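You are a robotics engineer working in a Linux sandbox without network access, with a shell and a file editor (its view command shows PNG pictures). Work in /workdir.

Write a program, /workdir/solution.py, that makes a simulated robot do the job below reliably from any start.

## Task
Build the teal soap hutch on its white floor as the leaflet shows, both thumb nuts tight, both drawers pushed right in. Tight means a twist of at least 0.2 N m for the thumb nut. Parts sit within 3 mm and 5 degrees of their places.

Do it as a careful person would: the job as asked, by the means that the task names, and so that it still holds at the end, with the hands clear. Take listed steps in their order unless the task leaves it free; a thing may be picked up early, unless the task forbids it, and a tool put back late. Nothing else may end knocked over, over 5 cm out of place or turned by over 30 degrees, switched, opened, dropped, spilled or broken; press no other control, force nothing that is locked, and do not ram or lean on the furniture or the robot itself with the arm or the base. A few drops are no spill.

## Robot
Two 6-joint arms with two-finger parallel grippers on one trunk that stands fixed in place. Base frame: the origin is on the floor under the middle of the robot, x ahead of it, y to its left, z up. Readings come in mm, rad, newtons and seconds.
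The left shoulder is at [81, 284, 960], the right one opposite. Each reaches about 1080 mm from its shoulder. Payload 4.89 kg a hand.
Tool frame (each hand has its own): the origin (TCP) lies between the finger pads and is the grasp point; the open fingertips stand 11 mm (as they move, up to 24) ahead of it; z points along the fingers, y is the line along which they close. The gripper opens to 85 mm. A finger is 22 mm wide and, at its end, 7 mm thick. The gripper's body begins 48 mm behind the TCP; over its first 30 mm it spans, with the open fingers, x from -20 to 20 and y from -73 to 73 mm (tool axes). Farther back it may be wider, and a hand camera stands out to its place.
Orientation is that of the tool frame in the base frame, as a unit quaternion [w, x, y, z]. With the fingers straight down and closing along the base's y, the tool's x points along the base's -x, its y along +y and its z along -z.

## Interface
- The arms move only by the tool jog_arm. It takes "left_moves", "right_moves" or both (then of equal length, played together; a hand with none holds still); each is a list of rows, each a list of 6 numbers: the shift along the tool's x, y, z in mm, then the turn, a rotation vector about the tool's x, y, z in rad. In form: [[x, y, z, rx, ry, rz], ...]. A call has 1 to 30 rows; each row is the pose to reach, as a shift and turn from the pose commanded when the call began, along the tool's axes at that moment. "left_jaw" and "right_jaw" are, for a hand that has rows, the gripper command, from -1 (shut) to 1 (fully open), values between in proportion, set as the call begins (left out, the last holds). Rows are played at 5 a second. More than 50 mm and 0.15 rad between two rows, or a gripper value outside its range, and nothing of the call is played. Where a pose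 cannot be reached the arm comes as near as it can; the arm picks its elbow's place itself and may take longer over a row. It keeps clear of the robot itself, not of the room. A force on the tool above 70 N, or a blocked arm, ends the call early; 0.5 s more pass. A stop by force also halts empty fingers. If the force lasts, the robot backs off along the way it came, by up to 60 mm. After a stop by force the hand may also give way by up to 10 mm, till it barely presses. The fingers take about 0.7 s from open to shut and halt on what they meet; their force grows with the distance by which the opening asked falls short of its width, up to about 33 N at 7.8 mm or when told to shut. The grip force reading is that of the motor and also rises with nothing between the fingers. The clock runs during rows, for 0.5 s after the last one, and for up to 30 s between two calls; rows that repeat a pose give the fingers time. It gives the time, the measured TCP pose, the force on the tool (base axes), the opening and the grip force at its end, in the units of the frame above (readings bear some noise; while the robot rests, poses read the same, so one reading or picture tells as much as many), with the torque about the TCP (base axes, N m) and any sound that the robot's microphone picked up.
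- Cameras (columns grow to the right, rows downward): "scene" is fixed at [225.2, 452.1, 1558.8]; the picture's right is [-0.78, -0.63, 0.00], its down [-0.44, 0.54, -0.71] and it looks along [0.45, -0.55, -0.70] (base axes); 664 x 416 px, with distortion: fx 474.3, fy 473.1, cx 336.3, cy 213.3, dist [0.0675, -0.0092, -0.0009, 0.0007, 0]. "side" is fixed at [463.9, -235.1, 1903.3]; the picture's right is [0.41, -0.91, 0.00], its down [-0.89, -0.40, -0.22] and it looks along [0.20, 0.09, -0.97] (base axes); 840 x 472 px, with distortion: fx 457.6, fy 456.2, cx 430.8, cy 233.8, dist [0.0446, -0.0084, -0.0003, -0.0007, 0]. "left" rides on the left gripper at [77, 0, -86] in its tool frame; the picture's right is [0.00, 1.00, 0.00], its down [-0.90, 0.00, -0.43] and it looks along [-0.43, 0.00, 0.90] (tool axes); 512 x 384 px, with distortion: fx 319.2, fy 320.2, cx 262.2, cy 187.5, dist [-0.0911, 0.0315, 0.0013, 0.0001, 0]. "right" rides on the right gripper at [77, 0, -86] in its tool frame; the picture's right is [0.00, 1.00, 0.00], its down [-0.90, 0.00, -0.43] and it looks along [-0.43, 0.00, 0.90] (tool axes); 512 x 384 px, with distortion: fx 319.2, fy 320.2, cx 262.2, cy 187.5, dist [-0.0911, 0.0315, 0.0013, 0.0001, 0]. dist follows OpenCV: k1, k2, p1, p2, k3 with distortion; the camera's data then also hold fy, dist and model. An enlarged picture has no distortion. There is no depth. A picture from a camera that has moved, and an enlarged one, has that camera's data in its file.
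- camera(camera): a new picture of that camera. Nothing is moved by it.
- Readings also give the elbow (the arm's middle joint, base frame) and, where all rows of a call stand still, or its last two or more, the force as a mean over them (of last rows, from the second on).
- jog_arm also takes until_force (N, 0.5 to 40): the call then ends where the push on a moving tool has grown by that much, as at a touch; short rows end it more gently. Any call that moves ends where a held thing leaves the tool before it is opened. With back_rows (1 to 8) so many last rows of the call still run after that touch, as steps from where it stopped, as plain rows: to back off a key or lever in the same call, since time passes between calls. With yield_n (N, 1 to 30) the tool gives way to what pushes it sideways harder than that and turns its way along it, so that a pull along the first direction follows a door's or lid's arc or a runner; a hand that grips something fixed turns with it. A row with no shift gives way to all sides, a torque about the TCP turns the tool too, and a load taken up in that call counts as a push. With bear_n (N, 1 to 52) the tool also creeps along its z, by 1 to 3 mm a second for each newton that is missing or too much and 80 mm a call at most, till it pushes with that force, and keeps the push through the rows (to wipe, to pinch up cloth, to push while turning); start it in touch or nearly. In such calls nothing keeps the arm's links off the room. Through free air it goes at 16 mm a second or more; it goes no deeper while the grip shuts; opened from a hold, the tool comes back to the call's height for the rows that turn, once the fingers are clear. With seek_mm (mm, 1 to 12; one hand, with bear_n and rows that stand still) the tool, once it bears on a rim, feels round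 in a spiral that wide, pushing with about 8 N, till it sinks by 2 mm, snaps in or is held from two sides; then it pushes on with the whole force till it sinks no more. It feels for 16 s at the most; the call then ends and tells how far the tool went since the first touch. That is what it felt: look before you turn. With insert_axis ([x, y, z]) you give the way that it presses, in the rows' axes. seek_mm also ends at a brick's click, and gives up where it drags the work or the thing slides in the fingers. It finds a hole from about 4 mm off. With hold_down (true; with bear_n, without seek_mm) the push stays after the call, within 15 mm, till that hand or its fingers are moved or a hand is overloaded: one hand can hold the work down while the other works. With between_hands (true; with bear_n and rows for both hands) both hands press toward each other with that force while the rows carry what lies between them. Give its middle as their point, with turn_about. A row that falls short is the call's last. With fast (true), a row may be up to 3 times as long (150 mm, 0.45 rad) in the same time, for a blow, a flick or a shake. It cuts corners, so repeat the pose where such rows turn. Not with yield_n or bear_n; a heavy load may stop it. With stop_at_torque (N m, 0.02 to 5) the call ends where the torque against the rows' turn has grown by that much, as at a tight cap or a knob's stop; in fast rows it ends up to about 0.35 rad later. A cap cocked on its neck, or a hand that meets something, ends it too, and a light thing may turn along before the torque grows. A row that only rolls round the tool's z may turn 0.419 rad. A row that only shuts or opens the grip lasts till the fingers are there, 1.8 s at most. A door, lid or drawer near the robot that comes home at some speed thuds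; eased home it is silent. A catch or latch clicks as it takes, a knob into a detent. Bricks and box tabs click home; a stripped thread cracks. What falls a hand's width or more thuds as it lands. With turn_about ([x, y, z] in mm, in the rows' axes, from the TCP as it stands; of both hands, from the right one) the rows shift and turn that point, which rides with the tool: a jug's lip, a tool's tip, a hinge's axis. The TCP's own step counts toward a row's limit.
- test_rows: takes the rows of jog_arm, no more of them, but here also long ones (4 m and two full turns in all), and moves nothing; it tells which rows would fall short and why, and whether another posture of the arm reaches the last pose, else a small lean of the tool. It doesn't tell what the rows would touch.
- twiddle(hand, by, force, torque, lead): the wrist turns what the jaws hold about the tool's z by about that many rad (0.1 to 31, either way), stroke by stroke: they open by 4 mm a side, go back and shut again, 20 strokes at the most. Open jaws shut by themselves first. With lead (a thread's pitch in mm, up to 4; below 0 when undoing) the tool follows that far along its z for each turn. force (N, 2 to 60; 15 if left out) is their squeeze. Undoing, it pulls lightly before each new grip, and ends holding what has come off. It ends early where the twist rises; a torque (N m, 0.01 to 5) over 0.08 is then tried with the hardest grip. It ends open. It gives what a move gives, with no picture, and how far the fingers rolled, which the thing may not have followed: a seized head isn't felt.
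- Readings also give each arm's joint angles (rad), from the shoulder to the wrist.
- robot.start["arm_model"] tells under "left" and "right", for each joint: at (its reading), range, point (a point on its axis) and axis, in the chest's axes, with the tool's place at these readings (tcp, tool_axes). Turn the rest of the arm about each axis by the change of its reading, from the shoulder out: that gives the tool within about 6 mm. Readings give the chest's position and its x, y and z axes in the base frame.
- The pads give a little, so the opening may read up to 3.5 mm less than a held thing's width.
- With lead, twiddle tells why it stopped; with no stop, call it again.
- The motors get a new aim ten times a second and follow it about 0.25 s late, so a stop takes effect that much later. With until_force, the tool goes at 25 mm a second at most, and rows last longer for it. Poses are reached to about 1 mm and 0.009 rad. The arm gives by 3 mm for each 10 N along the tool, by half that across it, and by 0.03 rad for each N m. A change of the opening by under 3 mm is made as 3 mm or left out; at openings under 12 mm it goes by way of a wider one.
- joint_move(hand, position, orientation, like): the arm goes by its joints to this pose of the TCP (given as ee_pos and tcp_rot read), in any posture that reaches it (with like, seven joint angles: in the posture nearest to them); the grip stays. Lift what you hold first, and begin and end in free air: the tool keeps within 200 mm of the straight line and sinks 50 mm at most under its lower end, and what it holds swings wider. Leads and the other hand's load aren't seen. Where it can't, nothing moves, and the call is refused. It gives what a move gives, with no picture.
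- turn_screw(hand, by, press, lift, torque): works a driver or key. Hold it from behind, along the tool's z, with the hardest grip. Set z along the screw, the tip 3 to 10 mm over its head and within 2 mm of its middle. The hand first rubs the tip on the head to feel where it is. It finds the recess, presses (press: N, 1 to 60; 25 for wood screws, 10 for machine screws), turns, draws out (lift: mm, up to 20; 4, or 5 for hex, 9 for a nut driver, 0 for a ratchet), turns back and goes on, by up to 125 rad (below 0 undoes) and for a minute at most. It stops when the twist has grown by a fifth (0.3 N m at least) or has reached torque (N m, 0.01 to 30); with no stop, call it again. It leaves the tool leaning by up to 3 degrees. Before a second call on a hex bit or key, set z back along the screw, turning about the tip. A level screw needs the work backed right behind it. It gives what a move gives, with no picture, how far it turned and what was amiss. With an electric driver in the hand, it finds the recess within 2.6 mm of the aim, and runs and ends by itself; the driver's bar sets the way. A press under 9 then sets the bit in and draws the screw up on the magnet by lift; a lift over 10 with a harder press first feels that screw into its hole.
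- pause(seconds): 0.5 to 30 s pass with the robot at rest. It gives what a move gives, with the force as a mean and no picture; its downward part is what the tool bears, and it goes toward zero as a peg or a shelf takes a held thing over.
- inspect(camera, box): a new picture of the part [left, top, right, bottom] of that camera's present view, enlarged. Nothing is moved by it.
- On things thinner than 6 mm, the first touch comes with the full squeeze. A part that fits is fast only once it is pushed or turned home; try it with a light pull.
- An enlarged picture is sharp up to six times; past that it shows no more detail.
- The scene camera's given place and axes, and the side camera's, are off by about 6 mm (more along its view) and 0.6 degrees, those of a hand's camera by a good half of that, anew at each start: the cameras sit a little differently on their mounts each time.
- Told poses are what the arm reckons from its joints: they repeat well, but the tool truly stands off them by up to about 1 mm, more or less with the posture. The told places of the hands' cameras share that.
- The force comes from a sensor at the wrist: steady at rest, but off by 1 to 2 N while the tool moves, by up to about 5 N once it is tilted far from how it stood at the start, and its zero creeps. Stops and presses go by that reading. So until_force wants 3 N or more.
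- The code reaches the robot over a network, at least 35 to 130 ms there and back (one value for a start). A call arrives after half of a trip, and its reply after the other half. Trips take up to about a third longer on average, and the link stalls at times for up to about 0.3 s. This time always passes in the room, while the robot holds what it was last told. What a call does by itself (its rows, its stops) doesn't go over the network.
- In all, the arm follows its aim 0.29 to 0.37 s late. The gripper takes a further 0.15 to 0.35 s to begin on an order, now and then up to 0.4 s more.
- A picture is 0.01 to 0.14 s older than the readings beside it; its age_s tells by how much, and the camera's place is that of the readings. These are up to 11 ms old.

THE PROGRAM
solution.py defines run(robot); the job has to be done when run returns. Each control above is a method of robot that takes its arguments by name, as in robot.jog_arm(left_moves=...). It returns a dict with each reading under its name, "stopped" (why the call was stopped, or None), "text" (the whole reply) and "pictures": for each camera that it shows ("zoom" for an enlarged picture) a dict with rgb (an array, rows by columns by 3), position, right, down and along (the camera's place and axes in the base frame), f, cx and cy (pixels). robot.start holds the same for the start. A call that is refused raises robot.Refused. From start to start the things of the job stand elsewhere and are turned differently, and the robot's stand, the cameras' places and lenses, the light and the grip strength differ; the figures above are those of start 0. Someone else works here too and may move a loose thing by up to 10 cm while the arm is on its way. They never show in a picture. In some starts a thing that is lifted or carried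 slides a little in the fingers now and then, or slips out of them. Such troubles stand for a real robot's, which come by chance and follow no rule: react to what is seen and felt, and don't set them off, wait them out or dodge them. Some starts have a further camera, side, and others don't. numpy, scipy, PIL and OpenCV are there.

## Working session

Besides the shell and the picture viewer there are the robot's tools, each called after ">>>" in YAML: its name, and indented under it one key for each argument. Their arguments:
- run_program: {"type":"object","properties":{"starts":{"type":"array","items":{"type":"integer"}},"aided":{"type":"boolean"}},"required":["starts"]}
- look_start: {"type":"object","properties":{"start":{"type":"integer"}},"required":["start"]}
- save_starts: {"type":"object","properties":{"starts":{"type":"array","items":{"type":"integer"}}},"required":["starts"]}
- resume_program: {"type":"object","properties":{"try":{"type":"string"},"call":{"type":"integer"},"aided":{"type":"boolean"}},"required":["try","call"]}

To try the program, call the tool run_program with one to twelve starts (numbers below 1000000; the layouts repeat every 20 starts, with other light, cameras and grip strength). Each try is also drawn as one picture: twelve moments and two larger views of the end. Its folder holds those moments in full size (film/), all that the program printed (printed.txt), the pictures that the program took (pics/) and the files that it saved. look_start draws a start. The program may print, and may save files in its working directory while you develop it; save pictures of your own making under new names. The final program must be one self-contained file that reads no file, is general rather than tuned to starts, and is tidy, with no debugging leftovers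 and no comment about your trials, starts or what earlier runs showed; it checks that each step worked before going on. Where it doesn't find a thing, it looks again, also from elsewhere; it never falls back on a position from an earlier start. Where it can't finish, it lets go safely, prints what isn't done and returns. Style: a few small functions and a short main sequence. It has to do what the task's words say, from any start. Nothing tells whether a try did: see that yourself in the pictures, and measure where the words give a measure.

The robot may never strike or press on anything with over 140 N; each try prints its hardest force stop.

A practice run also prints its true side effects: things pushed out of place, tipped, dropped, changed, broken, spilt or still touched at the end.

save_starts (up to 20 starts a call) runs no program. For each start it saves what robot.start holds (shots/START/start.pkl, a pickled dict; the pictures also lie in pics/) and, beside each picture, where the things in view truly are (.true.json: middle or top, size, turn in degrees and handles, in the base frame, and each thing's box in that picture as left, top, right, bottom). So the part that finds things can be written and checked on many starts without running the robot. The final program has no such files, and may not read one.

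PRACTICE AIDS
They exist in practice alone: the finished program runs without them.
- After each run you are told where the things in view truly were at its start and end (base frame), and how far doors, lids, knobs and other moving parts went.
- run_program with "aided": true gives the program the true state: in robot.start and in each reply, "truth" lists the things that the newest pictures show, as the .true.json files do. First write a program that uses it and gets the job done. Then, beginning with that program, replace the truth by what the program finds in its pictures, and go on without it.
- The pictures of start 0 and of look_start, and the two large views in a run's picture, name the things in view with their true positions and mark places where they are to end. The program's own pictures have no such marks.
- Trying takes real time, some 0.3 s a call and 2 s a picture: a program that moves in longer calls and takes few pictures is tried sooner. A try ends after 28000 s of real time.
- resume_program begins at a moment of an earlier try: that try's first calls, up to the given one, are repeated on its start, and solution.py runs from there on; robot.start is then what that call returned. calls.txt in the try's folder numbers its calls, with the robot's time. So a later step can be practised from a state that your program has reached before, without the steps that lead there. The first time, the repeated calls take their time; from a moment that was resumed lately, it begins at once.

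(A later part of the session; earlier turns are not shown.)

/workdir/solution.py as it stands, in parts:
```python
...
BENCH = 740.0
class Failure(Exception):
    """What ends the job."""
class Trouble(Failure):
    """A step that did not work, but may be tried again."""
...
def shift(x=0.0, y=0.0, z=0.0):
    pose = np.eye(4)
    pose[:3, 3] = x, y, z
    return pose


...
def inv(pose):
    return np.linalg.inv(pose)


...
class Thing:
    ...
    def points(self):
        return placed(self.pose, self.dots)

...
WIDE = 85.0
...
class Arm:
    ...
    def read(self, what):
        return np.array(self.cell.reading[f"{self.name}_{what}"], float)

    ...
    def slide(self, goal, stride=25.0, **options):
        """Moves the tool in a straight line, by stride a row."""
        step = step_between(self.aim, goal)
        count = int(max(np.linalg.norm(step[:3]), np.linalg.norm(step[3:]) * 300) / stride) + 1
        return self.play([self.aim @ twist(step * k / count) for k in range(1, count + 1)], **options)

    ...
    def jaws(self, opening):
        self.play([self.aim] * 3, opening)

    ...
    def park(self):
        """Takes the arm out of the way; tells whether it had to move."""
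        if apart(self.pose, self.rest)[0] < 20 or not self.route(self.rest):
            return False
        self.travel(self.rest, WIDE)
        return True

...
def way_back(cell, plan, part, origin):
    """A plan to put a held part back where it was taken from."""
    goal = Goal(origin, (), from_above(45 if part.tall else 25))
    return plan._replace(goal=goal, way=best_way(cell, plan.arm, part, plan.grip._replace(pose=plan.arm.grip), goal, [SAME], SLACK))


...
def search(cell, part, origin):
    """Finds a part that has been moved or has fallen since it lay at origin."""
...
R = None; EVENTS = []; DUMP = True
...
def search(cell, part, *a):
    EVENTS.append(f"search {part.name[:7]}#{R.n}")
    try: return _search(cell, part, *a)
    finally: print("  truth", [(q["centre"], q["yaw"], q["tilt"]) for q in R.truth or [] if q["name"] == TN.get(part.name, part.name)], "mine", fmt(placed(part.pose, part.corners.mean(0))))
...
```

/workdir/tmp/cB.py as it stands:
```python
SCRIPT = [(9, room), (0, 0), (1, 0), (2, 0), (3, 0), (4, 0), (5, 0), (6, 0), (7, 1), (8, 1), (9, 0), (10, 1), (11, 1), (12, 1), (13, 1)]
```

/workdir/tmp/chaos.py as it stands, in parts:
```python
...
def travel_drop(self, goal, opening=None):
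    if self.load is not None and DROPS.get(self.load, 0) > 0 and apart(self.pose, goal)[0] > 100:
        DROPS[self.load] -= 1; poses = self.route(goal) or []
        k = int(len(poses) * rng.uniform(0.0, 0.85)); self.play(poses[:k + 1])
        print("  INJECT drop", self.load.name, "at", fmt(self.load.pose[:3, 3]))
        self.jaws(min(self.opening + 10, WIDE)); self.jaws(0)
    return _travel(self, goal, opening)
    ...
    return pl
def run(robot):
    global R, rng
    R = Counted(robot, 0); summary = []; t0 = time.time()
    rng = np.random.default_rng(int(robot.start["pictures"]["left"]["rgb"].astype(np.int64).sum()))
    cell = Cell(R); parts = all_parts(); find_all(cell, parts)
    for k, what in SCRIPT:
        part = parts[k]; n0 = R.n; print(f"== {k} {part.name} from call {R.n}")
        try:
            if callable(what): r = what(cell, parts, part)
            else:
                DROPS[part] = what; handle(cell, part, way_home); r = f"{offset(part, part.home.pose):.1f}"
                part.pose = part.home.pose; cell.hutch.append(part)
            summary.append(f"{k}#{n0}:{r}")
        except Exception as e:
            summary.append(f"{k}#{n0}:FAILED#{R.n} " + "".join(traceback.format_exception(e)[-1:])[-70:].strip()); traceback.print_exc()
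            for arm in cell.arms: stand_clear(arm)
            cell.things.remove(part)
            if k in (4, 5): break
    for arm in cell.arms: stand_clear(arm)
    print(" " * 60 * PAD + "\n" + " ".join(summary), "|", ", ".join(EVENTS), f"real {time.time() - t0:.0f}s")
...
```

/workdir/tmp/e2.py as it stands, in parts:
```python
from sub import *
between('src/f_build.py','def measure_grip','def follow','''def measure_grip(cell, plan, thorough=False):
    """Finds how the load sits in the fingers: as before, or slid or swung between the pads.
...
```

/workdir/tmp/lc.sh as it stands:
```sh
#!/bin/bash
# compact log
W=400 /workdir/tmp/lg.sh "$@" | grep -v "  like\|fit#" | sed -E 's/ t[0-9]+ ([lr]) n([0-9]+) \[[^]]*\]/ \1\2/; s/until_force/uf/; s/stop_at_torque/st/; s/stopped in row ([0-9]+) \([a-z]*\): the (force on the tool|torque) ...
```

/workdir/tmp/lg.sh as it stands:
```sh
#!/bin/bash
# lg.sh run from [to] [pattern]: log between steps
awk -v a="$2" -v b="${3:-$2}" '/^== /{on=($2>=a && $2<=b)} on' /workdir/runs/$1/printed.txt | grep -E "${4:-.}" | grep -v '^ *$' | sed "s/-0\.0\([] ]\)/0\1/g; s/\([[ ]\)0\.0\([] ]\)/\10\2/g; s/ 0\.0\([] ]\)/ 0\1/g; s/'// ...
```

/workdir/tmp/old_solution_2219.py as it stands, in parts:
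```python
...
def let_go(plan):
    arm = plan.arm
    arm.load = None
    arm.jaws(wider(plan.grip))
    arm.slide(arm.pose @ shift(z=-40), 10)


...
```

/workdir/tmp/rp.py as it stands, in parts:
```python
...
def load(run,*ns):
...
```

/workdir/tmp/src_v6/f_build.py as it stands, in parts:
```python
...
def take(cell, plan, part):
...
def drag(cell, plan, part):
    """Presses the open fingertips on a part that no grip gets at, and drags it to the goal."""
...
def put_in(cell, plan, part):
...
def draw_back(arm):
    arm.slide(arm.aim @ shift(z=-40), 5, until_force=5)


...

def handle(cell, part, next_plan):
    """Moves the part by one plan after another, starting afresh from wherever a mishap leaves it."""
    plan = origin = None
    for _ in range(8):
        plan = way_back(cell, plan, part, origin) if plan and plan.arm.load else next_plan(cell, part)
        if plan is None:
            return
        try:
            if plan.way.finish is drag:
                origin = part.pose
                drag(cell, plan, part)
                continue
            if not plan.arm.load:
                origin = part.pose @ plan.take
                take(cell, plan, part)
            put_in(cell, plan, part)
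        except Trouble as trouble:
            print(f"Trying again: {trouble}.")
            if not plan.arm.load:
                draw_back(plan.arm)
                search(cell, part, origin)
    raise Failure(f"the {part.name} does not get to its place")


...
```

>>> run_program:
  starts: [120,122,125,132,136,138]
  aided: true

```text
start 120: the program ran to its end; ended at 291 s after 111 calls; force stops 0; side effects: none; picture: runs/028_start120/film.png
truly, at the start (base frame, mm): hutch dowel middle [650.0, 279.0, 762.0], turned -90.0 degrees; hutch dowel middle [650.0, 243.0, 762.0], turned -90.0 degrees; hutch dowel middle [650.0, 207.0, 762.0], turned -90.0 degrees; hutch dowel middle [650.0, 171.0, 762.0], turned -90.0 degrees; left cheek middle [830.0, 216.0, 840.0], turned -90.0 degrees; right cheek middle [830.0, 154.0, 840.0], turned -90.0 degrees; back panel middle [835.0, 285.0, 826.0], turned 0.0 degrees; divided shelf middle [920.0, -451.0, 761.0], turned -101.0 degrees; token drawer middle [712.0, -386.0, 765.0], turned -87.0 degrees; token drawer middle [730.0, -624.0, 765.0], turned -2.0 degrees; gallery rod middle [845.0, 85.0, 769.0], turned 0.0 degrees; hutch roof middle [669.0, -140.0, 761.0], turned -91.0 degrees; thumb nut middle [684.0, 69.0, 748.0], turned -171.0 degrees; thumb nut middle [703.0, 151.0, 748.0], turned 168.0 degrees; hutch floor middle [850.0, -130.0, 755.0], turned -90.0 degrees
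truly, at the end (base frame, mm): hutch dowel middle [650.0, 279.0, 762.0], turned -90.0 degrees; hutch dowel middle [650.0, 243.0, 762.0], turned -90.0 degrees; hutch dowel middle [650.0, 207.0, 762.0], turned -90.0 degrees; hutch dowel middle [650.0, 171.0, 762.0], turned -90.0 degrees; left cheek middle [830.0, 216.0, 840.0], turned -90.0 degrees; right cheek middle [776.0, 154.0, 845.0], turned -90.0 degrees; back panel middle [835.0, 285.0, 826.0], turned 0.0 degrees; divided shelf middle [920.0, -451.0, 761.0], turned -101.0 degrees; token drawer middle [712.0, -386.0, 765.0], turned -87.0 degrees; token drawer middle [730.0, -624.0, 765.0], turned -2.0 degrees; gallery rod middle [845.0, 85.0, 769.0], turned 0.0 degrees; hutch roof middle [669.0, -140.0, 761.0], turned -91.0 degrees; thumb nut middle [684.0, 69.0, 748.0], turned -171.0 degrees; thumb nut middle [693.0, 151.0, 748.0], turned 155.0 degrees
                                                                                                                                                                                                                                                                                                                                                                                                                                                                                                                                                                                                                                                                                                                                                                                                                                                                                                                                                                                                                                                                                                                                                                                                                                                                                                                                                                                                                                                                                                                                 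                                                                                                                                                                                                                                                                                                                                                                                                                                                                                                                                                                                                                                                                                                                                                                                                                                                                                                                                                                       
4#26:FAILED#105 <run_path>.Failure: the right cheek does not get to its place |  real 700s

start 122: the program ran to its end; ended at 334 s after 97 calls; force stops 0; side effects: none; picture: runs/028_start122/film.png
truly, at the start (base frame, mm): hutch dowel middle [650.0, 329.0, 762.0], turned -90.0 degrees; hutch dowel middle [650.0, 293.0, 762.0], turned -90.0 degrees; hutch dowel middle [650.0, 257.0, 762.0], turned -90.0 degrees; hutch dowel middle [650.0, 221.0, 762.0], turned -90.0 degrees; left cheek middle [830.0, 266.0, 840.0], turned -90.0 degrees; right cheek middle [830.0, 204.0, 840.0], turned -90.0 degrees; back panel middle [835.0, 335.0, 826.0], turned 0.0 degrees; divided shelf middle [908.0, -386.0, 761.0], turned 94.0 degrees; token drawer middle [712.0, -328.0, 765.0], turned -93.0 degrees; token drawer middle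 [690.0, -512.0, 765.0], turned -22.0 degrees; gallery rod middle [845.0, 135.0, 769.0], turned 0.0 degrees; hutch roof middle [685.0, -83.0, 761.0], turned -89.0 degrees; thumb nut middle [634.0, 114.0, 748.0], turned -106.0 degrees; thumb nut middle [709.0, 238.0, 748.0], turned 13.0 degrees; hutch floor middle [850.0, -80.0, 755.0], turned -90.0 degrees
truly, at the end (base frame, mm): hutch dowel middle [650.0, 329.0, 762.0], turned -90.0 degrees; hutch dowel middle [650.0, 293.0, 762.0], turned -90.0 degrees; hutch dowel middle [650.0, 257.0, 762.0], turned -90.0 degrees; hutch dowel middle [650.0, 221.0, 762.0], turned -90.0 degrees; left cheek middle [830.0, 266.0, 840.0], turned -90.0 degrees; right cheek middle [768.0, -122.0, 785.0], turned 121.0 degrees; back panel middle [835.0, 335.0, 826.0], turned 0.0 degrees; divided shelf middle [908.0, -386.0, 761.0], turned 94.0 degrees; token drawer middle [712.0, -328.0, 765.0], turned -93.0 degrees; token drawer middle [690.0, -512.0, 765.0], turned -22.0 degrees; gallery rod middle [845.0, 135.0, 769.0], turned 0.0 degrees; hutch roof middle [684.0, -83.0, 761.0], turned -89.0 degrees; thumb nut middle [634.0, 114.0, 748.0], turned -106.0 degrees; thumb nut middle [709.0, 238.0, 748.0], turned 13.0 degrees
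                                                                                                                                                                                                                                                                                                                                                                                                                                                                                                                                                                                                                                                                                                                                                                                                                                                                                                                                                                                                                                                                                                                                                                                                                                                                                                                                                                                                                                                                                                                                                                                                                                                                                                                                                                                                                                                                                                                                                                                                                                                                                                                                                                                                                                                                                                                                                                                                                                                                                     
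4#26:FAILED#96 <run_path>.Failure: the right cheek was not found again | LOST#36, search right c#37 real 739s

start 125: the program ran to its end; ended at 369 s after 130 calls; force stops 0; side effects: none; picture: runs/028_start125/film.png
truly, at the start (base frame, mm): hutch dowel middle [650.0, 129.0, 762.0], turned -90.0 degrees; hutch dowel middle [650.0, 93.0, 762.0], turned -90.0 degrees; hutch dowel middle [650.0, 57.0, 762.0], turned -90.0 degrees; hutch dowel middle [650.0, 21.0, 762.0], turned -90.0 degrees; left cheek middle [830.0, 66.0, 840.0], turned -90.0 degrees; right cheek middle [830.0, 4.0, 840.0], turned -90.0 degrees; back panel middle [835.0, 135.0, 826.0], turned 0.0 degrees; divided shelf middle [905.0, -605.0, 761.0], turned -90.0 degrees; token drawer middle [699.0, -548.0, 765.0], turned -91.0 degrees; token drawer middle [711.0, -755.0, 765.0], turned -33.0 degrees; gallery rod middle [845.0, -65.0, 769.0], turned 0.0 degrees; hutch roof middle [696.0, -259.0, 761.0], turned -91.0 degrees; thumb nut middle [632.0, -55.0, 748.0], turned 66.0 degrees; thumb nut middle [696.0, -11.0, 748.0], turned 9.0 degrees
truly, at the end (base frame, mm): hutch dowel middle [650.0, 129.0, 762.0], turned -90.0 degrees; hutch dowel middle [650.0, 93.0, 762.0], turned -90.0 degrees; hutch dowel middle [650.0, 57.0, 762.0], turned -90.0 degrees; hutch dowel middle [650.0, 21.0, 762.0], turned -90.0 degrees; left cheek middle [851.0, -149.0, 853.0], turned -90.0 degrees; right cheek middle [850.0, -411.0, 853.0], turned -90.0 degrees; back panel middle [835.0, 135.0, 826.0], turned 0.0 degrees; divided shelf middle [905.0, -605.0, 761.0], turned -90.0 degrees; token drawer middle [699.0, -548.0, 765.0], turned -91.0 degrees; token drawer middle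 [711.0, -755.0, 765.0], turned -33.0 degrees; gallery rod middle [845.0, -65.0, 769.0], turned 0.0 degrees; hutch roof middle [696.0, -259.0, 761.0], turned -91.0 degrees; thumb nut middle [632.0, -55.0, 748.0], turned 66.0 degrees; thumb nut middle [696.0, -11.0, 748.0], turned 9.0 degrees
                                                                                                                                                                                                                                                                                                                                                                                                                                                                                                                                                                                                                                                                                                                                                                                                                                                                                                                                                                                                                                                                                                                                                                                                                                                                                                                                                                                                                                                                                                                                                                                                                                                                                                                                                                                                                                                                                                                                                                                                                                                                                                                                                                                           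                                                                                                                                                                                                                                                                                                                   
4#26:0.5 5#76:0.5 | LOST#35, search right c#36, LOST#87, search left ch#88 real 713s

start 132: the program ran to its end; ended at 361 s after 131 calls; force stops 0; side effects: none; picture: runs/028_start132/film.png
truly, at the start (base frame, mm): hutch dowel middle [700.0, 229.0, 762.0], turned -90.0 degrees; hutch dowel middle [700.0, 193.0, 762.0], turned -90.0 degrees; hutch dowel middle [700.0, 157.0, 762.0], turned -90.0 degrees; hutch dowel middle [700.0, 121.0, 762.0], turned -90.0 degrees; left cheek middle [880.0, 166.0, 840.0], turned -90.0 degrees; right cheek middle [880.0, 104.0, 840.0], turned -90.0 degrees; back panel middle [885.0, 235.0, 826.0], turned 0.0 degrees; divided shelf middle [949.0, -495.0, 761.0], turned -89.0 degrees; token drawer middle [751.0, -415.0, 765.0], turned -95.0 degrees; token drawer middle [749.0, -607.0, 765.0], turned -83.0 degrees; gallery rod middle [895.0, 35.0, 769.0], turned 0.0 degrees; hutch roof middle [759.0, -180.0, 761.0], turned -89.0 degrees; thumb nut middle [679.0, -73.0, 748.0], turned -81.0 degrees; thumb nut middle [756.0, 114.0, 748.0], turned 13.0 degrees; hutch floor middle [900.0, -180.0, 755.0], turned -90.0 degrees
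truly, at the end (base frame, mm): hutch dowel middle [700.0, 229.0, 762.0], turned -90.0 degrees; hutch dowel middle [700.0, 193.0, 762.0], turned -90.0 degrees; hutch dowel middle [700.0, 157.0, 762.0], turned -90.0 degrees; hutch dowel middle [700.0, 121.0, 762.0], turned -90.0 degrees; left cheek middle [900.0, -49.0, 853.0], turned -90.0 degrees; right cheek middle [900.0, -312.0, 853.0], turned -90.0 degrees; back panel middle [885.0, 235.0, 826.0], turned 0.0 degrees; divided shelf middle [949.0, -495.0, 761.0], turned -89.0 degrees; token drawer middle [751.0, -415.0, 765.0], turned -95.0 degrees; token drawer middle [749.0, -607.0, 765.0], turned -83.0 degrees; gallery rod middle [895.0, 35.0, 769.0], turned 0.0 degrees; hutch roof middle [759.0, -180.0, 761.0], turned -89.0 degrees; thumb nut middle [679.0, -73.0, 748.0], turned -81.0 degrees; thumb nut middle [756.0, 114.0, 748.0], turned 13.0 degrees
                                                                                                                                                                                                                                                                                                                                                                                                                                                                                                                                                                                                                                                                                                                                                                                                                                                                                                                                                                                                                                                                                                                                                                                                                                                                                                                                                                                                                                                                                                                                 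                                                                                                                                                                                                                                                                                                                                                                                                                                                                                                                                                                                                                                                                                                                                                                                                                                                                                                                                                                             
4#26:0.5 5#76:0.6 | LOST#35, search right c#36, LOST#86, search left ch#87 real 685s

start 136: the program ran to its end; ended at 314 s after 105 calls; force stops 0; side effects: none; picture: runs/028_start136/film.png
truly, at the start (base frame, mm): hutch dowel middle [700.0, 329.0, 762.0], turned -90.0 degrees; hutch dowel middle [700.0, 293.0, 762.0], turned -90.0 degrees; hutch dowel middle [700.0, 257.0, 762.0], turned -90.0 degrees; hutch dowel middle [700.0, 221.0, 762.0], turned -90.0 degrees; left cheek middle [880.0, 266.0, 840.0], turned -90.0 degrees; right cheek middle [880.0, 204.0, 840.0], turned -90.0 degrees; back panel middle [885.0, 335.0, 826.0], turned 0.0 degrees; divided shelf middle [1002.0, -438.0, 761.0], turned -89.0 degrees; token drawer middle [803.0, -336.0, 765.0], turned -79.0 degrees; token drawer middle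 [778.0, -539.0, 765.0], turned 127.0 degrees; gallery rod middle [895.0, 135.0, 769.0], turned 0.0 degrees; hutch roof middle [731.0, -72.0, 761.0], turned -93.0 degrees; thumb nut middle [672.0, 120.0, 748.0], turned -77.0 degrees; thumb nut middle [753.0, 241.0, 748.0], turned -121.0 degrees; hutch floor middle [900.0, -80.0, 755.0], turned -90.0 degrees
truly, at the end (base frame, mm): hutch dowel middle [700.0, 329.0, 762.0], turned -90.0 degrees; hutch dowel middle [700.0, 293.0, 762.0], turned -90.0 degrees; hutch dowel middle [700.0, 257.0, 762.0], turned -90.0 degrees; hutch dowel middle [700.0, 221.0, 762.0], turned -90.0 degrees; left cheek middle [892.0, 173.0, 791.0], turned -93.0 degrees; right cheek middle [900.0, -212.0, 853.0], turned -90.0 degrees; back panel middle [885.0, 335.0, 826.0], turned 0.0 degrees; divided shelf middle [1002.0, -438.0, 761.0], turned -89.0 degrees; token drawer middle [803.0, -336.0, 765.0], turned -79.0 degrees; token drawer middle [778.0, -539.0, 765.0], turned 127.0 degrees; gallery rod middle [895.0, 135.0, 769.0], turned 0.0 degrees; hutch roof middle [731.0, -72.0, 761.0], turned -93.0 degrees; thumb nut middle [672.0, 120.0, 748.0], turned -77.0 degrees; thumb nut middle [753.0, 241.0, 748.0], turned -121.0 degrees
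                                                                                                                                                                                                                                                                                                                                                                                                                                                                                                                                                                                                                                                                                                                                                                                                                                                                                                                                                                                                                                                                                                                                                                                                                                                                                                                                                                                                                                                                                                                                                                                                                                                                                                                                                                                                                                                                                                                                                                                                                                                                                                                                                                                                                                                                                                                                                                                                                                                    
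4#26:1.0 5#76:FAILED#104 <run_path>.Failure: no hand gets at the left cheek | LOST#35, search right c#36, LOST#86, search left ch#87 real 578s

start 138: the program ran to its end; ended at 398 s after 124 calls; force stops 0; side effects: none; picture: runs/028_start138/film.png
truly, at the start (base frame, mm): hutch dowel middle [700.0, 279.0, 762.0], turned -90.0 degrees; hutch dowel middle [700.0, 243.0, 762.0], turned -90.0 degrees; hutch dowel middle [700.0, 207.0, 762.0], turned -90.0 degrees; hutch dowel middle [700.0, 171.0, 762.0], turned -90.0 degrees; left cheek middle [880.0, 216.0, 840.0], turned -90.0 degrees; right cheek middle [880.0, 154.0, 840.0], turned -90.0 degrees; back panel middle [885.0, 285.0, 826.0], turned 0.0 degrees; divided shelf middle [975.0, -457.0, 761.0], turned 88.0 degrees; token drawer middle [758.0, -385.0, 765.0], turned -85.0 degrees; token drawer middle [771.0, -574.0, 765.0], turned 20.0 degrees; gallery rod middle [895.0, 85.0, 769.0], turned 0.0 degrees; hutch roof middle [728.0, -143.0, 761.0], turned -102.0 degrees; thumb nut middle [738.0, 50.0, 748.0], turned 155.0 degrees; thumb nut middle [751.0, 131.0, 748.0], turned 67.0 degrees; hutch floor middle [900.0, -130.0, 755.0], turned -90.0 degrees
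truly, at the end (base frame, mm): hutch dowel middle [700.0, 279.0, 762.0], turned -90.0 degrees; hutch dowel middle [700.0, 243.0, 762.0], turned -90.0 degrees; hutch dowel middle [700.0, 207.0, 762.0], turned -90.0 degrees; hutch dowel middle [700.0, 171.0, 762.0], turned -90.0 degrees; left cheek middle [1050.0, 208.0, 825.0], turned -95.0 degrees; right cheek middle [901.0, -261.0, 853.0], turned -90.0 degrees; back panel middle [885.0, 285.0, 826.0], turned 0.0 degrees; divided shelf middle [975.0, -457.0, 761.0], turned 88.0 degrees; token drawer middle [758.0, -385.0, 765.0], turned -85.0 degrees; token drawer middle [771.0, -574.0, 765.0], turned 20.0 degrees; gallery rod middle [895.0, 85.0, 769.0], turned 0.0 degrees; hutch roof middle [728.0, -143.0, 761.0], turned -102.0 degrees; thumb nut middle [738.0, 50.0, 748.0], turned 155.0 degrees; thumb nut middle [750.0, 130.0, 748.0], turned 69.0 degrees
                                                                                                                                                                                                                                                                                                                                                                                                                                                                                                                                                                                                                                                                                                                                                                                                                                                                                                                                                                                                                                                                                                                                                                                                                                                                                                                                                                                                                                                                                                                                  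                                                                                                                                                                                                                                                                                                                                                                                                                                                                                                                                                                                                                                                                                                                                                                                                                                                                                                              
4#26:1.2 5#78:FAILED#122 <run_path>.Failure: the left cheek was not found again | LOST#35, search right c#36, LOST#88, search left ch#89 real 954s
```

```bash
cd /workdir; W=170 tmp/lc.sh 028_start120 26 111 | grep -v "^meas\|^cands" | cut -c1-170
```

```text
(no output)
```

View /workdir/runs/028_start120/film.png

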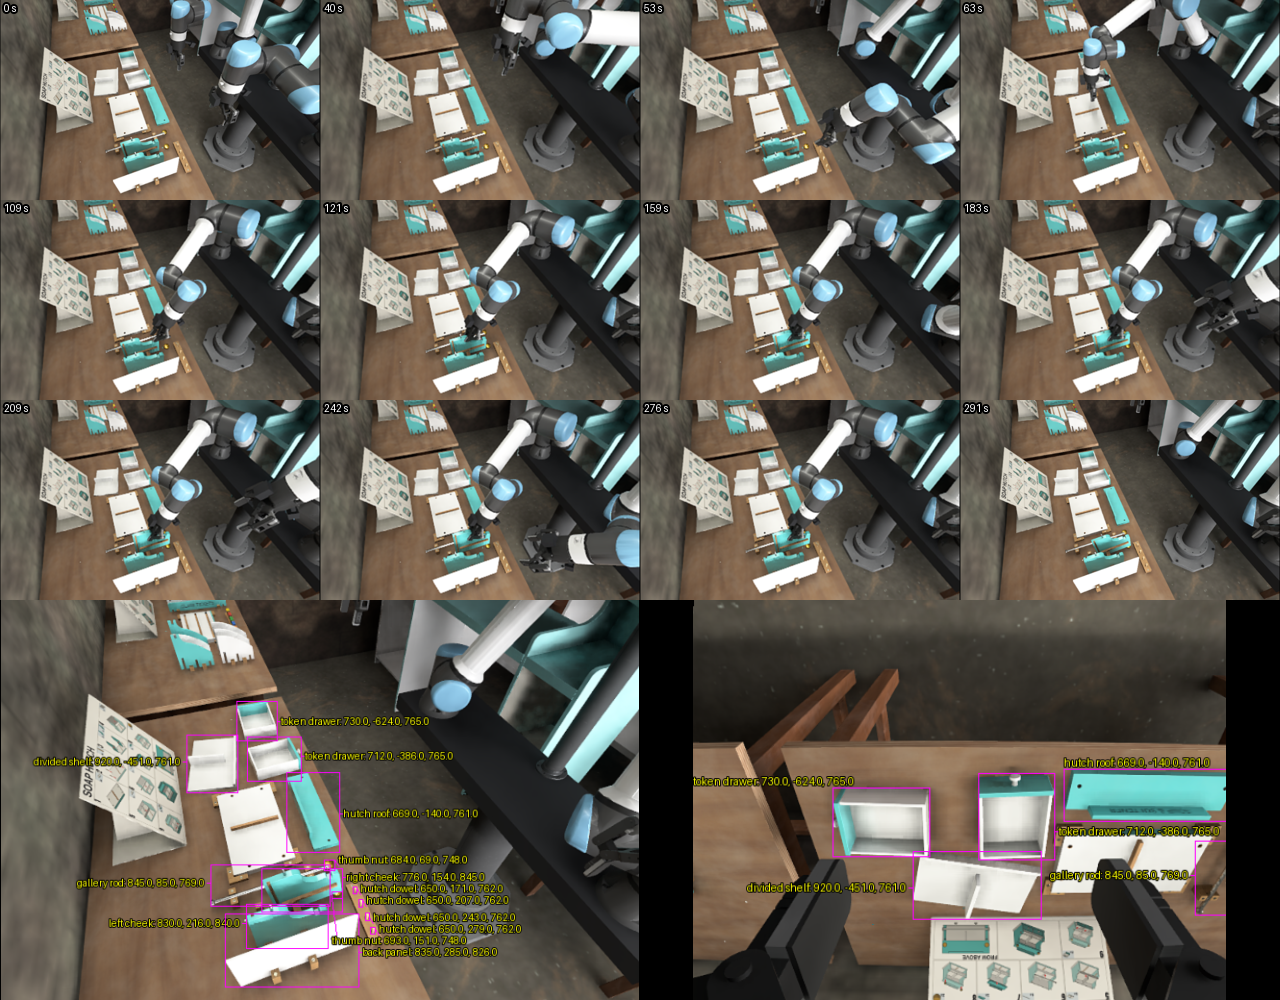

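```bash
cd /workdir; cat tmp/lg.sh; sed -n '/^== 4/,$p' runs/028_start120/printed.txt | grep -v "like\|fit#" | cut -c1-210 | head -70
```

```text
#!/bin/bash
# lg.sh run from [to] [pattern]: log between steps
awk -v a="$2" -v b="${3:-$2}" '/^== /{on=($2>=a && $2<=b)} on' /workdir/runs/$1/printed.txt | grep -E "${4:-.}" | grep -v '^ *$' | sed "s/-0\.0\([] ]\)/0\1/g; s/\([[ ]\)0\.0\([] ]\)/\10\2/g; s/ 0\.0\([] ]\)/ 0\1/g; s/'//g; s/left_//g; s/right_//g" | cut -c1-${W:-175}
== 4 right cheek from call 26
 plan right cheek: right cost 2.0 pt [-32 0 68] tilt 30 lean 0 set_down 0.8s
 PLAN right cost 2 w15 play 14 skew 0 tilt 30 home set_down
  #27 t109 r n17 [114.7 61.5 -44.9 -31.6 3.2 -50.9] {'right_jaw': -0.32} -> [759.4 149.3 898.5] F[-1.2 -1.2 -0.2] T[0.15 -0.17 0.08] o29.3 g0  
  #29 t110 r n1 [-0.1 0.3 22.0 -0.1 -0.3 -0.1]  -> [771.0 150.0 880.4] F[-0.7 -1.3 0.3] T[0.17 -0.09 0.10] o29.3 g0  
  #30 t113 r n10 [0.0 -0.0 48.0 0.0 -0.0 -0.0] {'until_force': 8} -> [795.3 149.9 838.7] F[-0.7 -1.0 0.4] T[0.13 -0.08 0.06] o29.3 g0  
  #31 t115 r n3 [0.0 -0.0 -0.0 0.0 -0.0 -0.0] {'right_jaw': -1.0} -> [795.3 149.9 838.6] F[-0.6 -1.0 0.5] T[0.16 -0.04 0.09] o14.8 g37  
  #32 t116 r n5 [-22.6 0.1 -38.9 0.0 -0.0 -0.0]  -> [795.4 149.6 882.4] F[-0.4 -0.7 -1.6] T[0.09 0.03 0.03] o14.8 g36  
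  #33 t118 r n1 [-12.6 0.0 -21.6 0.0 -0.0 -0.0]  -> [794.9 149.6 907.9] F[-0.9 -1.2 -2.0] T[0.15 -0.06 0.06] o14.8 g36  
  INJECT drop right cheek at [830.9 149.4 814.1]
  #34 t119 r n3 [0.0 0.0 -0.0 0.0 -0.0 -0.0] {'right_jaw': -0.42} -> [795.0 149.7 908.0] F[-0.5 -1.4 -0.1] T[0.18 -0.07 0.08] o24.4 g0  
  #35 t121 r n3 [0.0 -0.0 -0.0 0.0 -0.0 -0.0] {'right_jaw': -1.0} -> [795.0 149.6 908.0] F[-0.4 -1.4 -0.1] T[0.17 -0.07 0.07] o15.3 g36  
  #36 t125 r n18 [-4.5 -415.0 2.5 -0.1 0.1 -0.3]  -> [802.5 -264.9 920.3] F[5.1 -1.5 20.1] T[0.15 -0.16 0.08] o14.8 g37  
  #37 t127 r n3 [8.9 -0.2 9.1 -0.2 1.2 0.2]  -> [800.2 -265.5 913.3] F[3.4 -1.6 29.3] T[0.21 -0.39 0.08] o14.8 g37  
  #38 t133 l n22 [-386.3 -462.9 180.8 42.5 -27.7 80.7] {'left_jaw': 1.0} -> [841.2 8.1 1049.2] F[-0.3 0.5 1.3] T[0.11 -0.07 0.03] o85.0 g0  
  meas#40 right cheek held err [38.0 0.6 60.8] rel [37.2 1.0 61.0] tilt 0 yaw -90.0 vs goal [-14.6 1.0 60.7 0.6 -0.6 0.1]
  #43 t138 l n10 [-55.7 -189.8 57.1 -32.1 0.0 -31.6] {'left_jaw': 1.0} -> [651.6 -71.9 1049.3] F[0.4 1.1 1.4] T[0.02 0.12 -0.12] o85.0 g0  
  meas#44 right cheek held err [37.7 0.4 60.7] rel [36.9 0.7 60.9] tilt 0 yaw -90.0 vs goal [-14.5 0.9 60.6 0.7 -0.8 -0.1]
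Trying again: the right cheek does not sit right in the fingers.
  #45 t149 l n23 [299.3 226.5 -463.4 -21.3 33.6 -40.4] {'left_jaw': 1.0} -> [430.2 470.2 1160.8] F[0.2 0.1 0.2] T[-0.02 0.03 0.01] o85.0 g0  
  #46 t153 r n18 [14.8 414.9 -10.8 0.1 0.2 -0.0]  -> [775.7 150.7 922.4] F[-3.3 -2.7 33.1] T[0.06 0.01 0.14] o14.8 g37  
  #47 t155 r n3 [1.3 -1.1 11.6 -0.5 -0.3 -0.1]  -> [778.9 150.1 910.0] F[-8.5 -3.8 33.2] T[-0.48 0.09 -0.12] o14.8 g37  
  #48 t159 l n16 [-248.7 202.0 43.5 35.4 -30.2 67.3] {'left_jaw': 1.0} -> [682.9 671.1 1162.1] F[0.1 1.1 1.3] T[0.02 0.00 -0.04] o85.0 g0  
  meas#50 right cheek held err [42.4 -0.1 4.3] rel  tilt 1 yaw -90.0 vs goal [-15.5 -0.7 39.4 -0.1 -0.2 0.2]
  #53 t165 l n14 [-207.4 -232.6 224.1 -28.7 11.3 -34.9] {'left_jaw': 1.0} -> [537.3 317.1 1152.0] F[0.2 1.8 0.7] T[-0.18 0.05 -0.13] o85.0 g0  
  meas#54 right cheek held err [48.2 0.8 12.0] rel  tilt 1 yaw -90.0 vs goal [-50.7 -0.9 56.8 -0.8 26.0 0.3]
Trying again: the right cheek does not sit right in the fingers.
  #55 t173 r n2 [-0.6 -0.2 -0.2 -0.0 -0.0 0.0]  -> [780.5 149.3 906.1] F[-5.5 -3.4 24.4] T[-0.15 -0.24 0.04] o15.3 g36  
  #56 t174 r n2 [-2.7 0.3 -4.9 0.3 0.2 0.1]  -> [780.7 149.3 906.2] F[-3.4 -3.4 16.5] T[-0.16 -0.23 0.03] o14.8 g36  
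  #57 t178 l n12 [-100.3 234.0 201.1 38.2 -10.9 46.3] {'left_jaw': 1.0} -> [822.2 422.1 1039.2] F[0.1 0.2 1.1] T[0.10 -0.06 -0.03] o85.0 g0  
  meas#59 right cheek held err [43.4 0.8 32.1] rel  tilt 0 yaw -90.0 vs goal [-14.1 1.0 67.1 0.4 0.1 0.1]
  #62 t183 l n12 [-163.1 -284.8 -14.3 -38.1 10.9 -46.4] {'left_jaw': 1.0} -> [538.7 317.5 1165.8] F[0.4 1.3 1.0] T[-0.10 0.11 -0.12] o85.0 g0  
  meas#63 right cheek held err [49.5 -0.1 1.7] rel  tilt 0 yaw -90.0 vs goal [-10.6 -0.0 36.8 0.3 1.7 -0.1]
Trying again: the right cheek does not sit right in the fingers.
  #64 t190 r n2 [-0.7 0.1 -1.5 0.1 0.1 0.0]  -> [781.4 149.8 906.2] F[-2.7 -2.3 14.0] T[-0.04 -0.30 0.07] o14.8 g37  
  #65 t192 r n2 [-1.8 -0.2 -5.3 0.1 -0.2 0.0]  -> [781.2 149.1 906.3] F[0.3 -1.5 5.4] T[0.11 -0.32 0.09] o14.8 g37  
  #66 t196 l n12 [-92.8 232.7 212.5 38.2 -11.0 46.4] {'left_jaw': 1.0} -> [823.2 421.5 1039.8] F[-0.2 0.2 1.2] T[0.12 -0.08 0.02] o85.0 g0  
  meas#68 right cheek held err [42.9 1.3 31.3] rel  tilt 0 yaw -90.0 vs goal [-15.6 1.0 66.4 0.1 0.8 0.3]
  #71 t201 l n12 [-162.3 -285.6 -13.9 -38.2 10.9 -46.3] {'left_jaw': 1.0} -> [537.1 317.7 1165.2] F[-0.3 1.0 1.0] T[-0.07 0.00 -0.06] o85.0 g0  
  meas#72 right cheek held err [49.2 -0.2 1.1] rel  tilt 0 yaw -90.0 vs goal [-10.7 -0.3 36.2 0.2 1.6 -0.0]
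Trying again: the right cheek does not sit right in the fingers.
  #73 t209 r n2 [-0.6 0.1 -1.5 0.1 -0.1 -0.0]  -> [780.9 148.9 906.3] F[0.5 -1.3 2.9] T[0.19 -0.28 0.10] o14.8 g37  
  #74 t210 r n2 [-2.1 0.7 -5.0 0.2 -0.5 -0.0]  -> [779.9 149.6 908.4] F[-0.2 -1.5 -1.9] T[0.19 -0.04 0.08] o14.8 g36  
  #75 t213 l n12 [-93.6 232.6 211.5 38.3 -11.0 46.4] {'left_jaw': 1.0} -> [822.5 421.9 1040.1] F[-0.4 1.2 1.3] T[0.02 -0.10 0.03] o85.0 g0  
  meas#77 right cheek held err [45.1 -1.2 32.1] rel  tilt 0 yaw -90.0 vs goal [-14.1 -1.3 70.2 0.2 0.5 -0.1]
  #80 t218 l n9 [-36.4 -269.9 -36.8 -32.1 0.1 -31.5] {'left_jaw': 1.0} -> [553.1 423.5 1091.8] F[0.3 1.5 1.8] T[0.01 0.13 -0.14] o85.0 g0  
  meas#81 right cheek held err [45.0 -0.4 0.1] rel  tilt 0 yaw -90.0 vs goal [-13.0 -0.2 38.2 0.3 -0.2 0.1]
Trying again: the right cheek does not sit right in the fingers.
  #82 t226 r n2 [-0.6 -0.0 -0.8 0.1 -0.2 -0.0]  -> [780.3 149.4 909.7] F[-0.5 -1.5 -2.0] T[0.20 -0.07 0.08] o14.8 g37  
  #83 t229 l n9 [-98.2 189.8 172.3 32.1 -0.1 31.6] {'left_jaw': 1.0} -> [822.2 420.9 1041.3] F[0.0 0.5 1.0] T[0.05 -0.05 -0.01] o85.0 g0  
  meas#85 right cheek held err [43.8 0.6 32.1] rel  tilt 1 yaw -90.0 vs goal [-14.1 0.5 71.2 0.2 0.3 -0.5]
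  #88 t234 l n9 [-55.6 -188.7 56.4 -32.1 0.0 -31.6] {'left_jaw': 1.0} -> [633.4 342.4 1041.4] F[-0.5 0.5 1.1] T[0.05 0.01 -0.01] o85.0 g0  
  meas#89 right cheek held err [52.4 0.5 6.0] rel  tilt 1 yaw -90.0 vs goal [-54.8 -0.6 58.7 -0.5 31.0 -0.2]
Trying again: the right cheek does not sit right in the fingers.
  #90 t242 r n2 [-0.3 0.0 -0.5 -0.0 -0.1 -0.1]  -> [780.6 149.3 910.2] F[-0.3 -2.0 -1.5] T[0.25 -0.02 0.13] o14.8 g36  
  #91 t245 l n9 [-54.1 189.8 55.2 32.1 -0.0 31.5] {'left_jaw': 1.0} -> [822.8 421.3 1040.9] F[-0.4 0.8 1.4] T[0.07 -0.09 0.05] o85.0 g0  
  meas#93 right cheek held err [45.1 -0.3 2.9] rel  tilt 1 yaw -90.0 vs goal [-11.3 -0.8 42.0 -0.0 -0.6 -0.0]
  #96 t250 l n12 [-153.3 -284.0 -3.1 -38.3 10.9 -46.4] {'left_jaw': 1.0} -> [538.2 316.7 1153.2] F[-0.5 1.0 0.6] T[-0.08 -0.02 -0.06] o85.0 g0  
  meas#97 right cheek held err [45.0 -0.1 10.2] rel  tilt 1 yaw -90.0 vs goal [-52.1 -0.8 58.0 -0.1 24.8 0.2]
Trying again: the right cheek does not sit right in the fingers.
  #98 t258 r n2 [-0.1 0.1 -0.4 0.0 -0.1 0.0]  -> [780.6 149.4 910.6] F[-0.2 -1.6 -1.9] T[0.20 -0.03 0.09] o14.8 g37  
  #99 t261 l n12 [-99.6 233.0 199.8 38.2 -10.9 46.3] {'left_jaw': 1.0} -> [822.1 421.4 1041.4] F[-0.3 0.2 1.3] T[0.13 -0.09 0.04] o85.0 g0  
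  meas#101 right cheek held err [43.6 0.9 31.5] rel  tilt 1 yaw -90.0 vs goal [-14.2 0.7 71.6 0.2 0.3 0.2]
  #104 t266 l n9 [-55.4 -188.8 56.7 -32.1 -0.0 -31.5] {'left_jaw': 1.0} -> [633.7 342.7 1041.5] F[0.1 0.9 1.5] T[0.03 0.09 -0.08] o85.0 g0  
  meas#105 right cheek held err [49.1 0.7 6.7] rel  tilt 1 yaw -90.0 vs goal [-54.0 -0.9 58.7 -0.7 28.9 0.3]
Trying again: the right cheek does not sit right in the fingers.
Traceback (most recent call last):
  File "solution.py", line 1867, in run
    DROPS[part] = what; handle(cell, part, way_home); r = f"{offset(part, part.home.pose):.1f}"
                        ~~~~~~^^^^^^^^^^^^^^^^^^^^^^
```

```bash
cd /workdir; for s in 122 136 138; do echo "=== $s"; grep -E "INJECT|truth|cands|close look|PLAN|Trying|plan " runs/028_start$s/printed.txt | sed -n '/INJECT/,$p' | cut -c1-200; done; for s in 125 132; do echo "=== $s"; grep -E "INJECT|truth|PLAN|Trying" runs/028_start$s/printed.txt | cut -c1-200; done; python - <<'E'
import cv2,numpy as np
ims=[cv2.imread(f'/workdir/runs/028_start{s}/film.png')[600:,:] for s in (122,136,138)]
cv2.imwrite('/workdir/tmp/m1.png',np.vstack(ims))
E
```

```text
=== 122
  INJECT drop right cheek at [849.3 101.1 842.7]
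Trying again: the right cheek slipped out of the fingers.
 cands 0.31@[714 -166 773]-38/89 0.09@[844 -161 769]57/89 0.08@[848 -223 756]1/4 0.02@[827 204 753]-7/5
 cands 0.19@[714 -169 773]-36/87
  close look#54 0.19 [769.7 -92.1 774.0] [0.59 0.81 0.05]
 cands 0.19@[714 -169 773]-36/87 0.00@[850 101 843]-0/1
 cands 0.13@[716 -169 759]-36/86 0.06@[848 -161 765]57/86 0.06@[763 -107 745]-101/7 0.03@[834 190 745]-1/5
 cands 0.33@[843 -161 770]54/88 0.29@[715 -168 771]-36/87 0.20@[756 -99 744]-90/4 0.14@[828 199 740]5/2
 cands 0.29@[840 -158 770]55/82
  close look#88 0.29 [762.2 -104.9 780.5] [-0.82 0.56 0.15]
 cands 0.29@[840 -158 770]55/82 0.19@[714 -169 773]-36/87 0.00@[850 101 843]-0/1
 cands 0.17@[714 -169 773]-36/87
  close look#96 0.17 [769.6 -91.7 773.6] [0.59 0.81 0.05]
 cands 0.29@[840 -158 770]55/82 0.19@[714 -169 773]-36/87 0.17@[714 -169 773]-36/87 0.00@[850 101 843]-0/1
  truth [([768.0, -122.0, 785.0], 121.0, 93)] mine [762.2 -104.9 780.5]
=== 136
  INJECT drop right cheek at [902.1 -137.4 856.2]
Trying again: the right cheek slipped out of the fingers.
 cands 0.82@[872 -133 757]1/0 0.81@[871 -132 756]1/0 0.20@[785 -135 838]24/87 0.13@[896 -222 759]-0/7
 cands 0.91@[872 -133 758]1/0
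  close look#53 0.91 [872.0 -129.2 853.1] [0.00 -0.00 1.00]
 cands 0.91@[872 -133 758]1/0 0.00@[902 -137 856]-0/1
  truth [([872.0, -129.0, 853.0], -89.0, 0)] mine [872.0 -129.2 853.1]
 plan right cheek: right cost 0.8 pt [14 0 126] tilt 20 lean 0 set_down 0.2s
 PLAN right cost 1 w15 play 14 skew 0 tilt 20 home set_down
 plan left cheek: left cost 1.3 pt [14 0 126] tilt 30 lean 0 set_down 0.2s
 PLAN left cost 1 w15 play 14 skew 0 tilt 30 home set_down
  INJECT drop left cheek at [889.1 86.4 860.5]
Trying again: the left cheek slipped out of the fingers.
 cands 0.84@[908 81 772]10/83 0.28@[924 183 744]91/3 0.27@[986 170 788]-89/95 0.26@[983 170 780]-85/92
 cands 0.92@[907 82 775]9/83
  close look#104 0.92 [891.2 174.1 790.4] [-0.17 0.98 0.12]
 cands 0.92@[907 82 775]9/83 0.00@[889 87 861]0/0
  truth [([892.0, 173.0, 791.0], -93.0, 83)] mine [891.2 174.1 790.4]
 plan left cheek: None 1.9s
    plan = way_back(cell, plan, part, origin) if plan and plan.arm.load else next_plan(cell, part)
=== 138
  INJECT drop right cheek at [880.3 148.3 840.0]
Trying again: the right cheek slipped out of the fingers.
 cands 0.56@[837 149 745]0/1 0.56@[843 149 744]-0/0 0.55@[843 149 744]-0/0 0.23@[748 158 844]-47/79
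 cands 0.88@[843 150 745]0/0
  close look#53 0.88 [842.7 154.3 839.7] [-0.00 -0.00 1.00]
 cands 0.88@[843 150 745]0/0 0.00@[880 148 840]0/0
  truth [([843.0, 153.0, 840.0], -90.0, 0)] mine [842.7 154.3 839.7]
 plan right cheek: right cost 2.0 pt [-32 0 68] tilt 30 lean 0 set_down 0.3s
 PLAN right cost 2 w15 play 14 skew 0 tilt 30 home set_down
 plan left cheek: left cost 1.6 pt [14 0 126] tilt 30 lean 0 set_down 0.1s
 PLAN left cost 2 w15 play 14 skew 0 tilt 30 home set_down
  INJECT drop left cheek at [878.1 221.6 839.5]
Trying again: the left cheek slipped out of the fingers.
 cands 0.26@[880 226 741]-2/5 0.21@[1024 199 741]43/0 0.17@[1038 197 741]94/1 0.12@[906 12 759]-1/2
 cands 0.19@[962 222 743]-3/4 0.19@[1021 162 741]125/3 0.16@[882 228 740]-1/2 0.13@[899 13 759]0/8
 cands 0.16@[880 227 739]-1/2 0.14@[898 14 760]-1/1 0.13@[964 222 743]-2/5 0.12@[995 219 749]-0/7
  truth [([1050.0, 208.0, 825.0], -95.0, 90)] mine [878.1 217.0 935.3]
=== 125
 PLAN right cost 1 w15 play 14 skew 0 tilt 20 home set_down
  INJECT drop right cheek at [846.5 -356.1 859.8]
Trying again: the right cheek slipped out of the fingers.
  truth [([848.0, -352.0, 853.0], -91.0, 0)] mine [848.7 -351.3 852.7]
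 PLAN right cost 1 w15 play 14 skew 0 tilt 10 home set_down
 PLAN right cost 1 w15 play 14 skew 0 tilt 30 home set_down
  INJECT drop left cheek at [835.7 -144.3 840.2]
Trying again: the left cheek slipped out of the fingers.
  truth [([842.0, -149.0, 853.0], -91.0, 0)] mine [842.2 -148.2 852.6]
 PLAN right cost 1 w15 play 14 skew 0 tilt 10 home set_down
=== 132
 PLAN right cost 2 w15 play 14 skew 0 tilt 30 home set_down
  INJECT drop right cheek at [905.1 -199.0 854.1]
Trying again: the right cheek slipped out of the fingers.
  truth [([882.0, -196.0, 853.0], -91.0, 0)] mine [882.0 -196.7 852.9]
 PLAN right cost 1 w15 play 14 skew 0 tilt 20 home set_down
 PLAN left cost 2 w15 play 14 skew 0 tilt 40 home set_down
  INJECT drop left cheek at [890.6 49.3 852.9]
Trying again: the left cheek slipped out of the fingers.
  truth [([893.0, 49.0, 851.0], -93.0, 12)] mine [894.3 48.7 850.1]
 PLAN left cost 2 w15 play 14 skew 0 tilt 40 home set_down
```

View /workdir/tmp/m1.png

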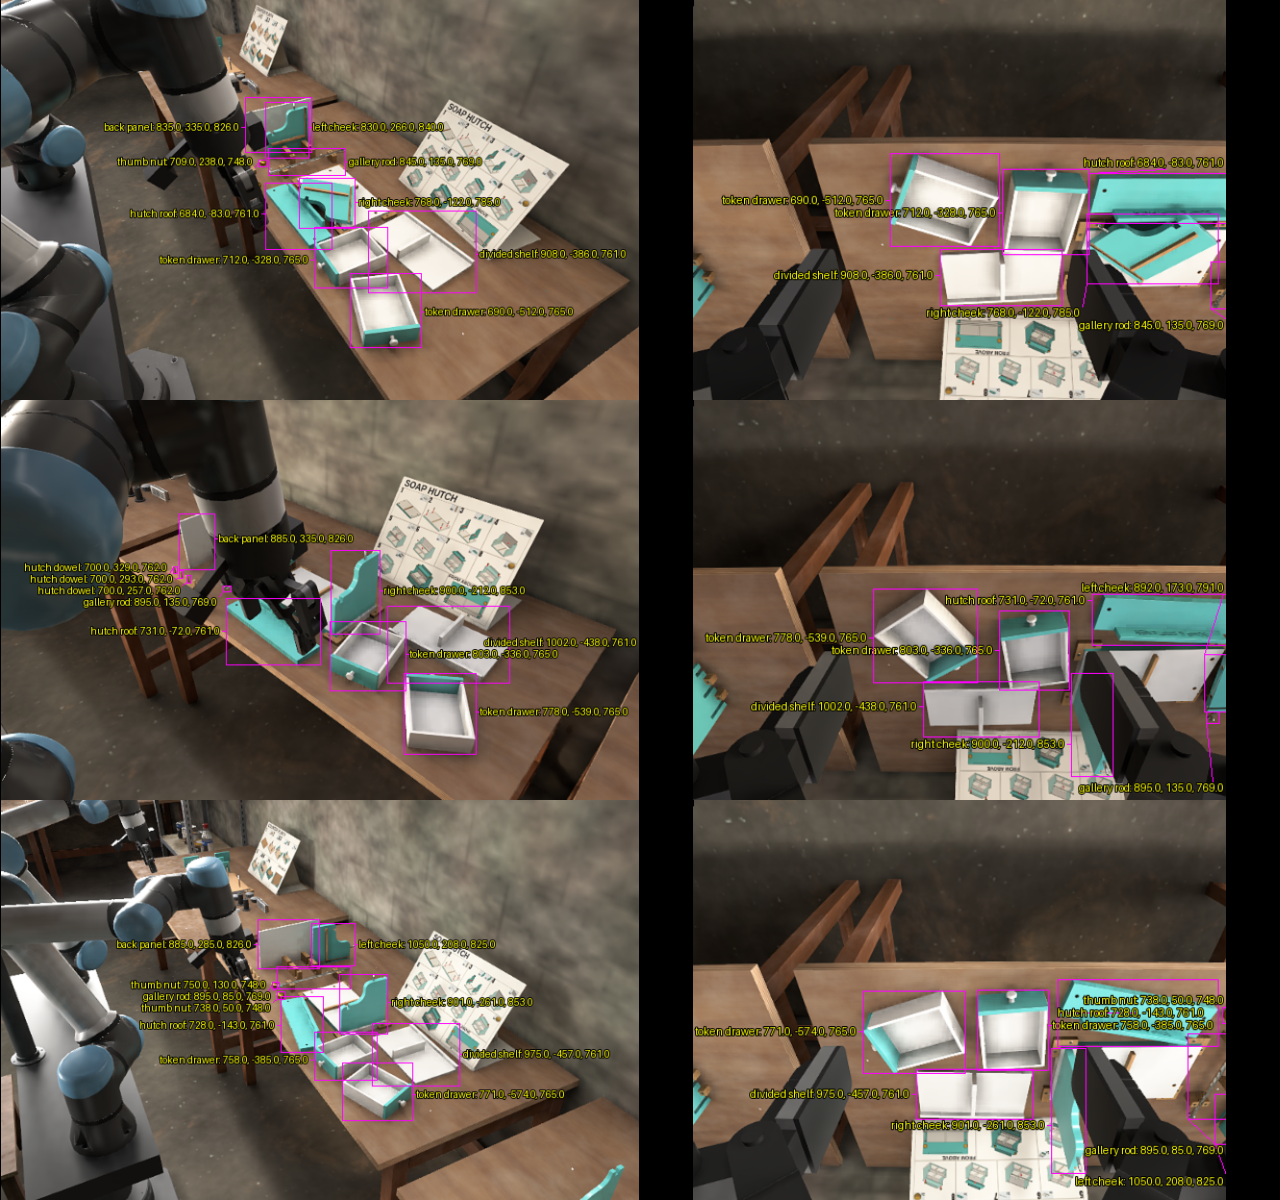

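```bash
cd /workdir; python - <<'E'
p='src/f_build.py'; s=open(p).read()
old=s[s.index("def handle("):s.index("def run(")]
new='''def let_go(arm):
    """Sets the load down where it is, if there is one."""
    if arm.load:
        part, arm.load = arm.load, None
        arm.slide(shift(z=BENCH - 5 - part.points()[:, 2].min()) @ arm.aim, 3, until_force=4)
        part.pose = arm.pose @ inv(arm.grip)
        arm.jaws(min(arm.opening + 14, WIDE))


def handle(cell, part, next_plan):
    """Moves the part by one plan after another, starting afresh from wherever a mishap leaves it."""
    plan = origin = None
    for _ in range(10):
        undoing = plan and plan.arm.load
        plan = way_back(cell, plan, part, origin) if undoing else next_plan(cell, part)
        if plan is None:
            return
        try:
            if plan.way.finish is drag:
                origin = part.pose
                drag(cell, plan, part)
                continue
            if not undoing:
                origin = part.pose @ plan.take
                take(cell, plan, part)
            put_in(cell, plan, part)
        except Trouble as trouble:
            print(f"Trying again: {trouble}.")
            if undoing or not plan.arm.load:
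                let_go(plan.arm)
                draw_back(plan.arm)
                search(cell, part, origin)
    raise Failure(f"the {part.name} does not get to its place")


def stand_clear(arm):
    """Sets down what the hand may still hold, and takes the arm out of the way."""
    with contextlib.suppress(Failure):
        if arm.load:
            let_go(arm)
            draw_back(arm)
        arm.park()


'''
s=s.replace(old,new)
open(p,'w').write(s)
p='tmp/chaos.py'; s=open(p).read()
s=s.replace("self.jaws(min(self.opening + 10, WIDE)); self.jaws(0)","name = self.load.name; self.jaws(min(self.opening + 10, WIDE)); self.load = None; EVENTS.append(f'DROP#{R.n}'); raise Trouble(f'the {name} was dropped')")
open(p,'w').write(s)
E
python build.py dev tmp/chaos.py tmp/cB.py; python -c "
import ast;ast.parse(open('/workdir/solution.py').read())"
```

```text
1895 lines
```

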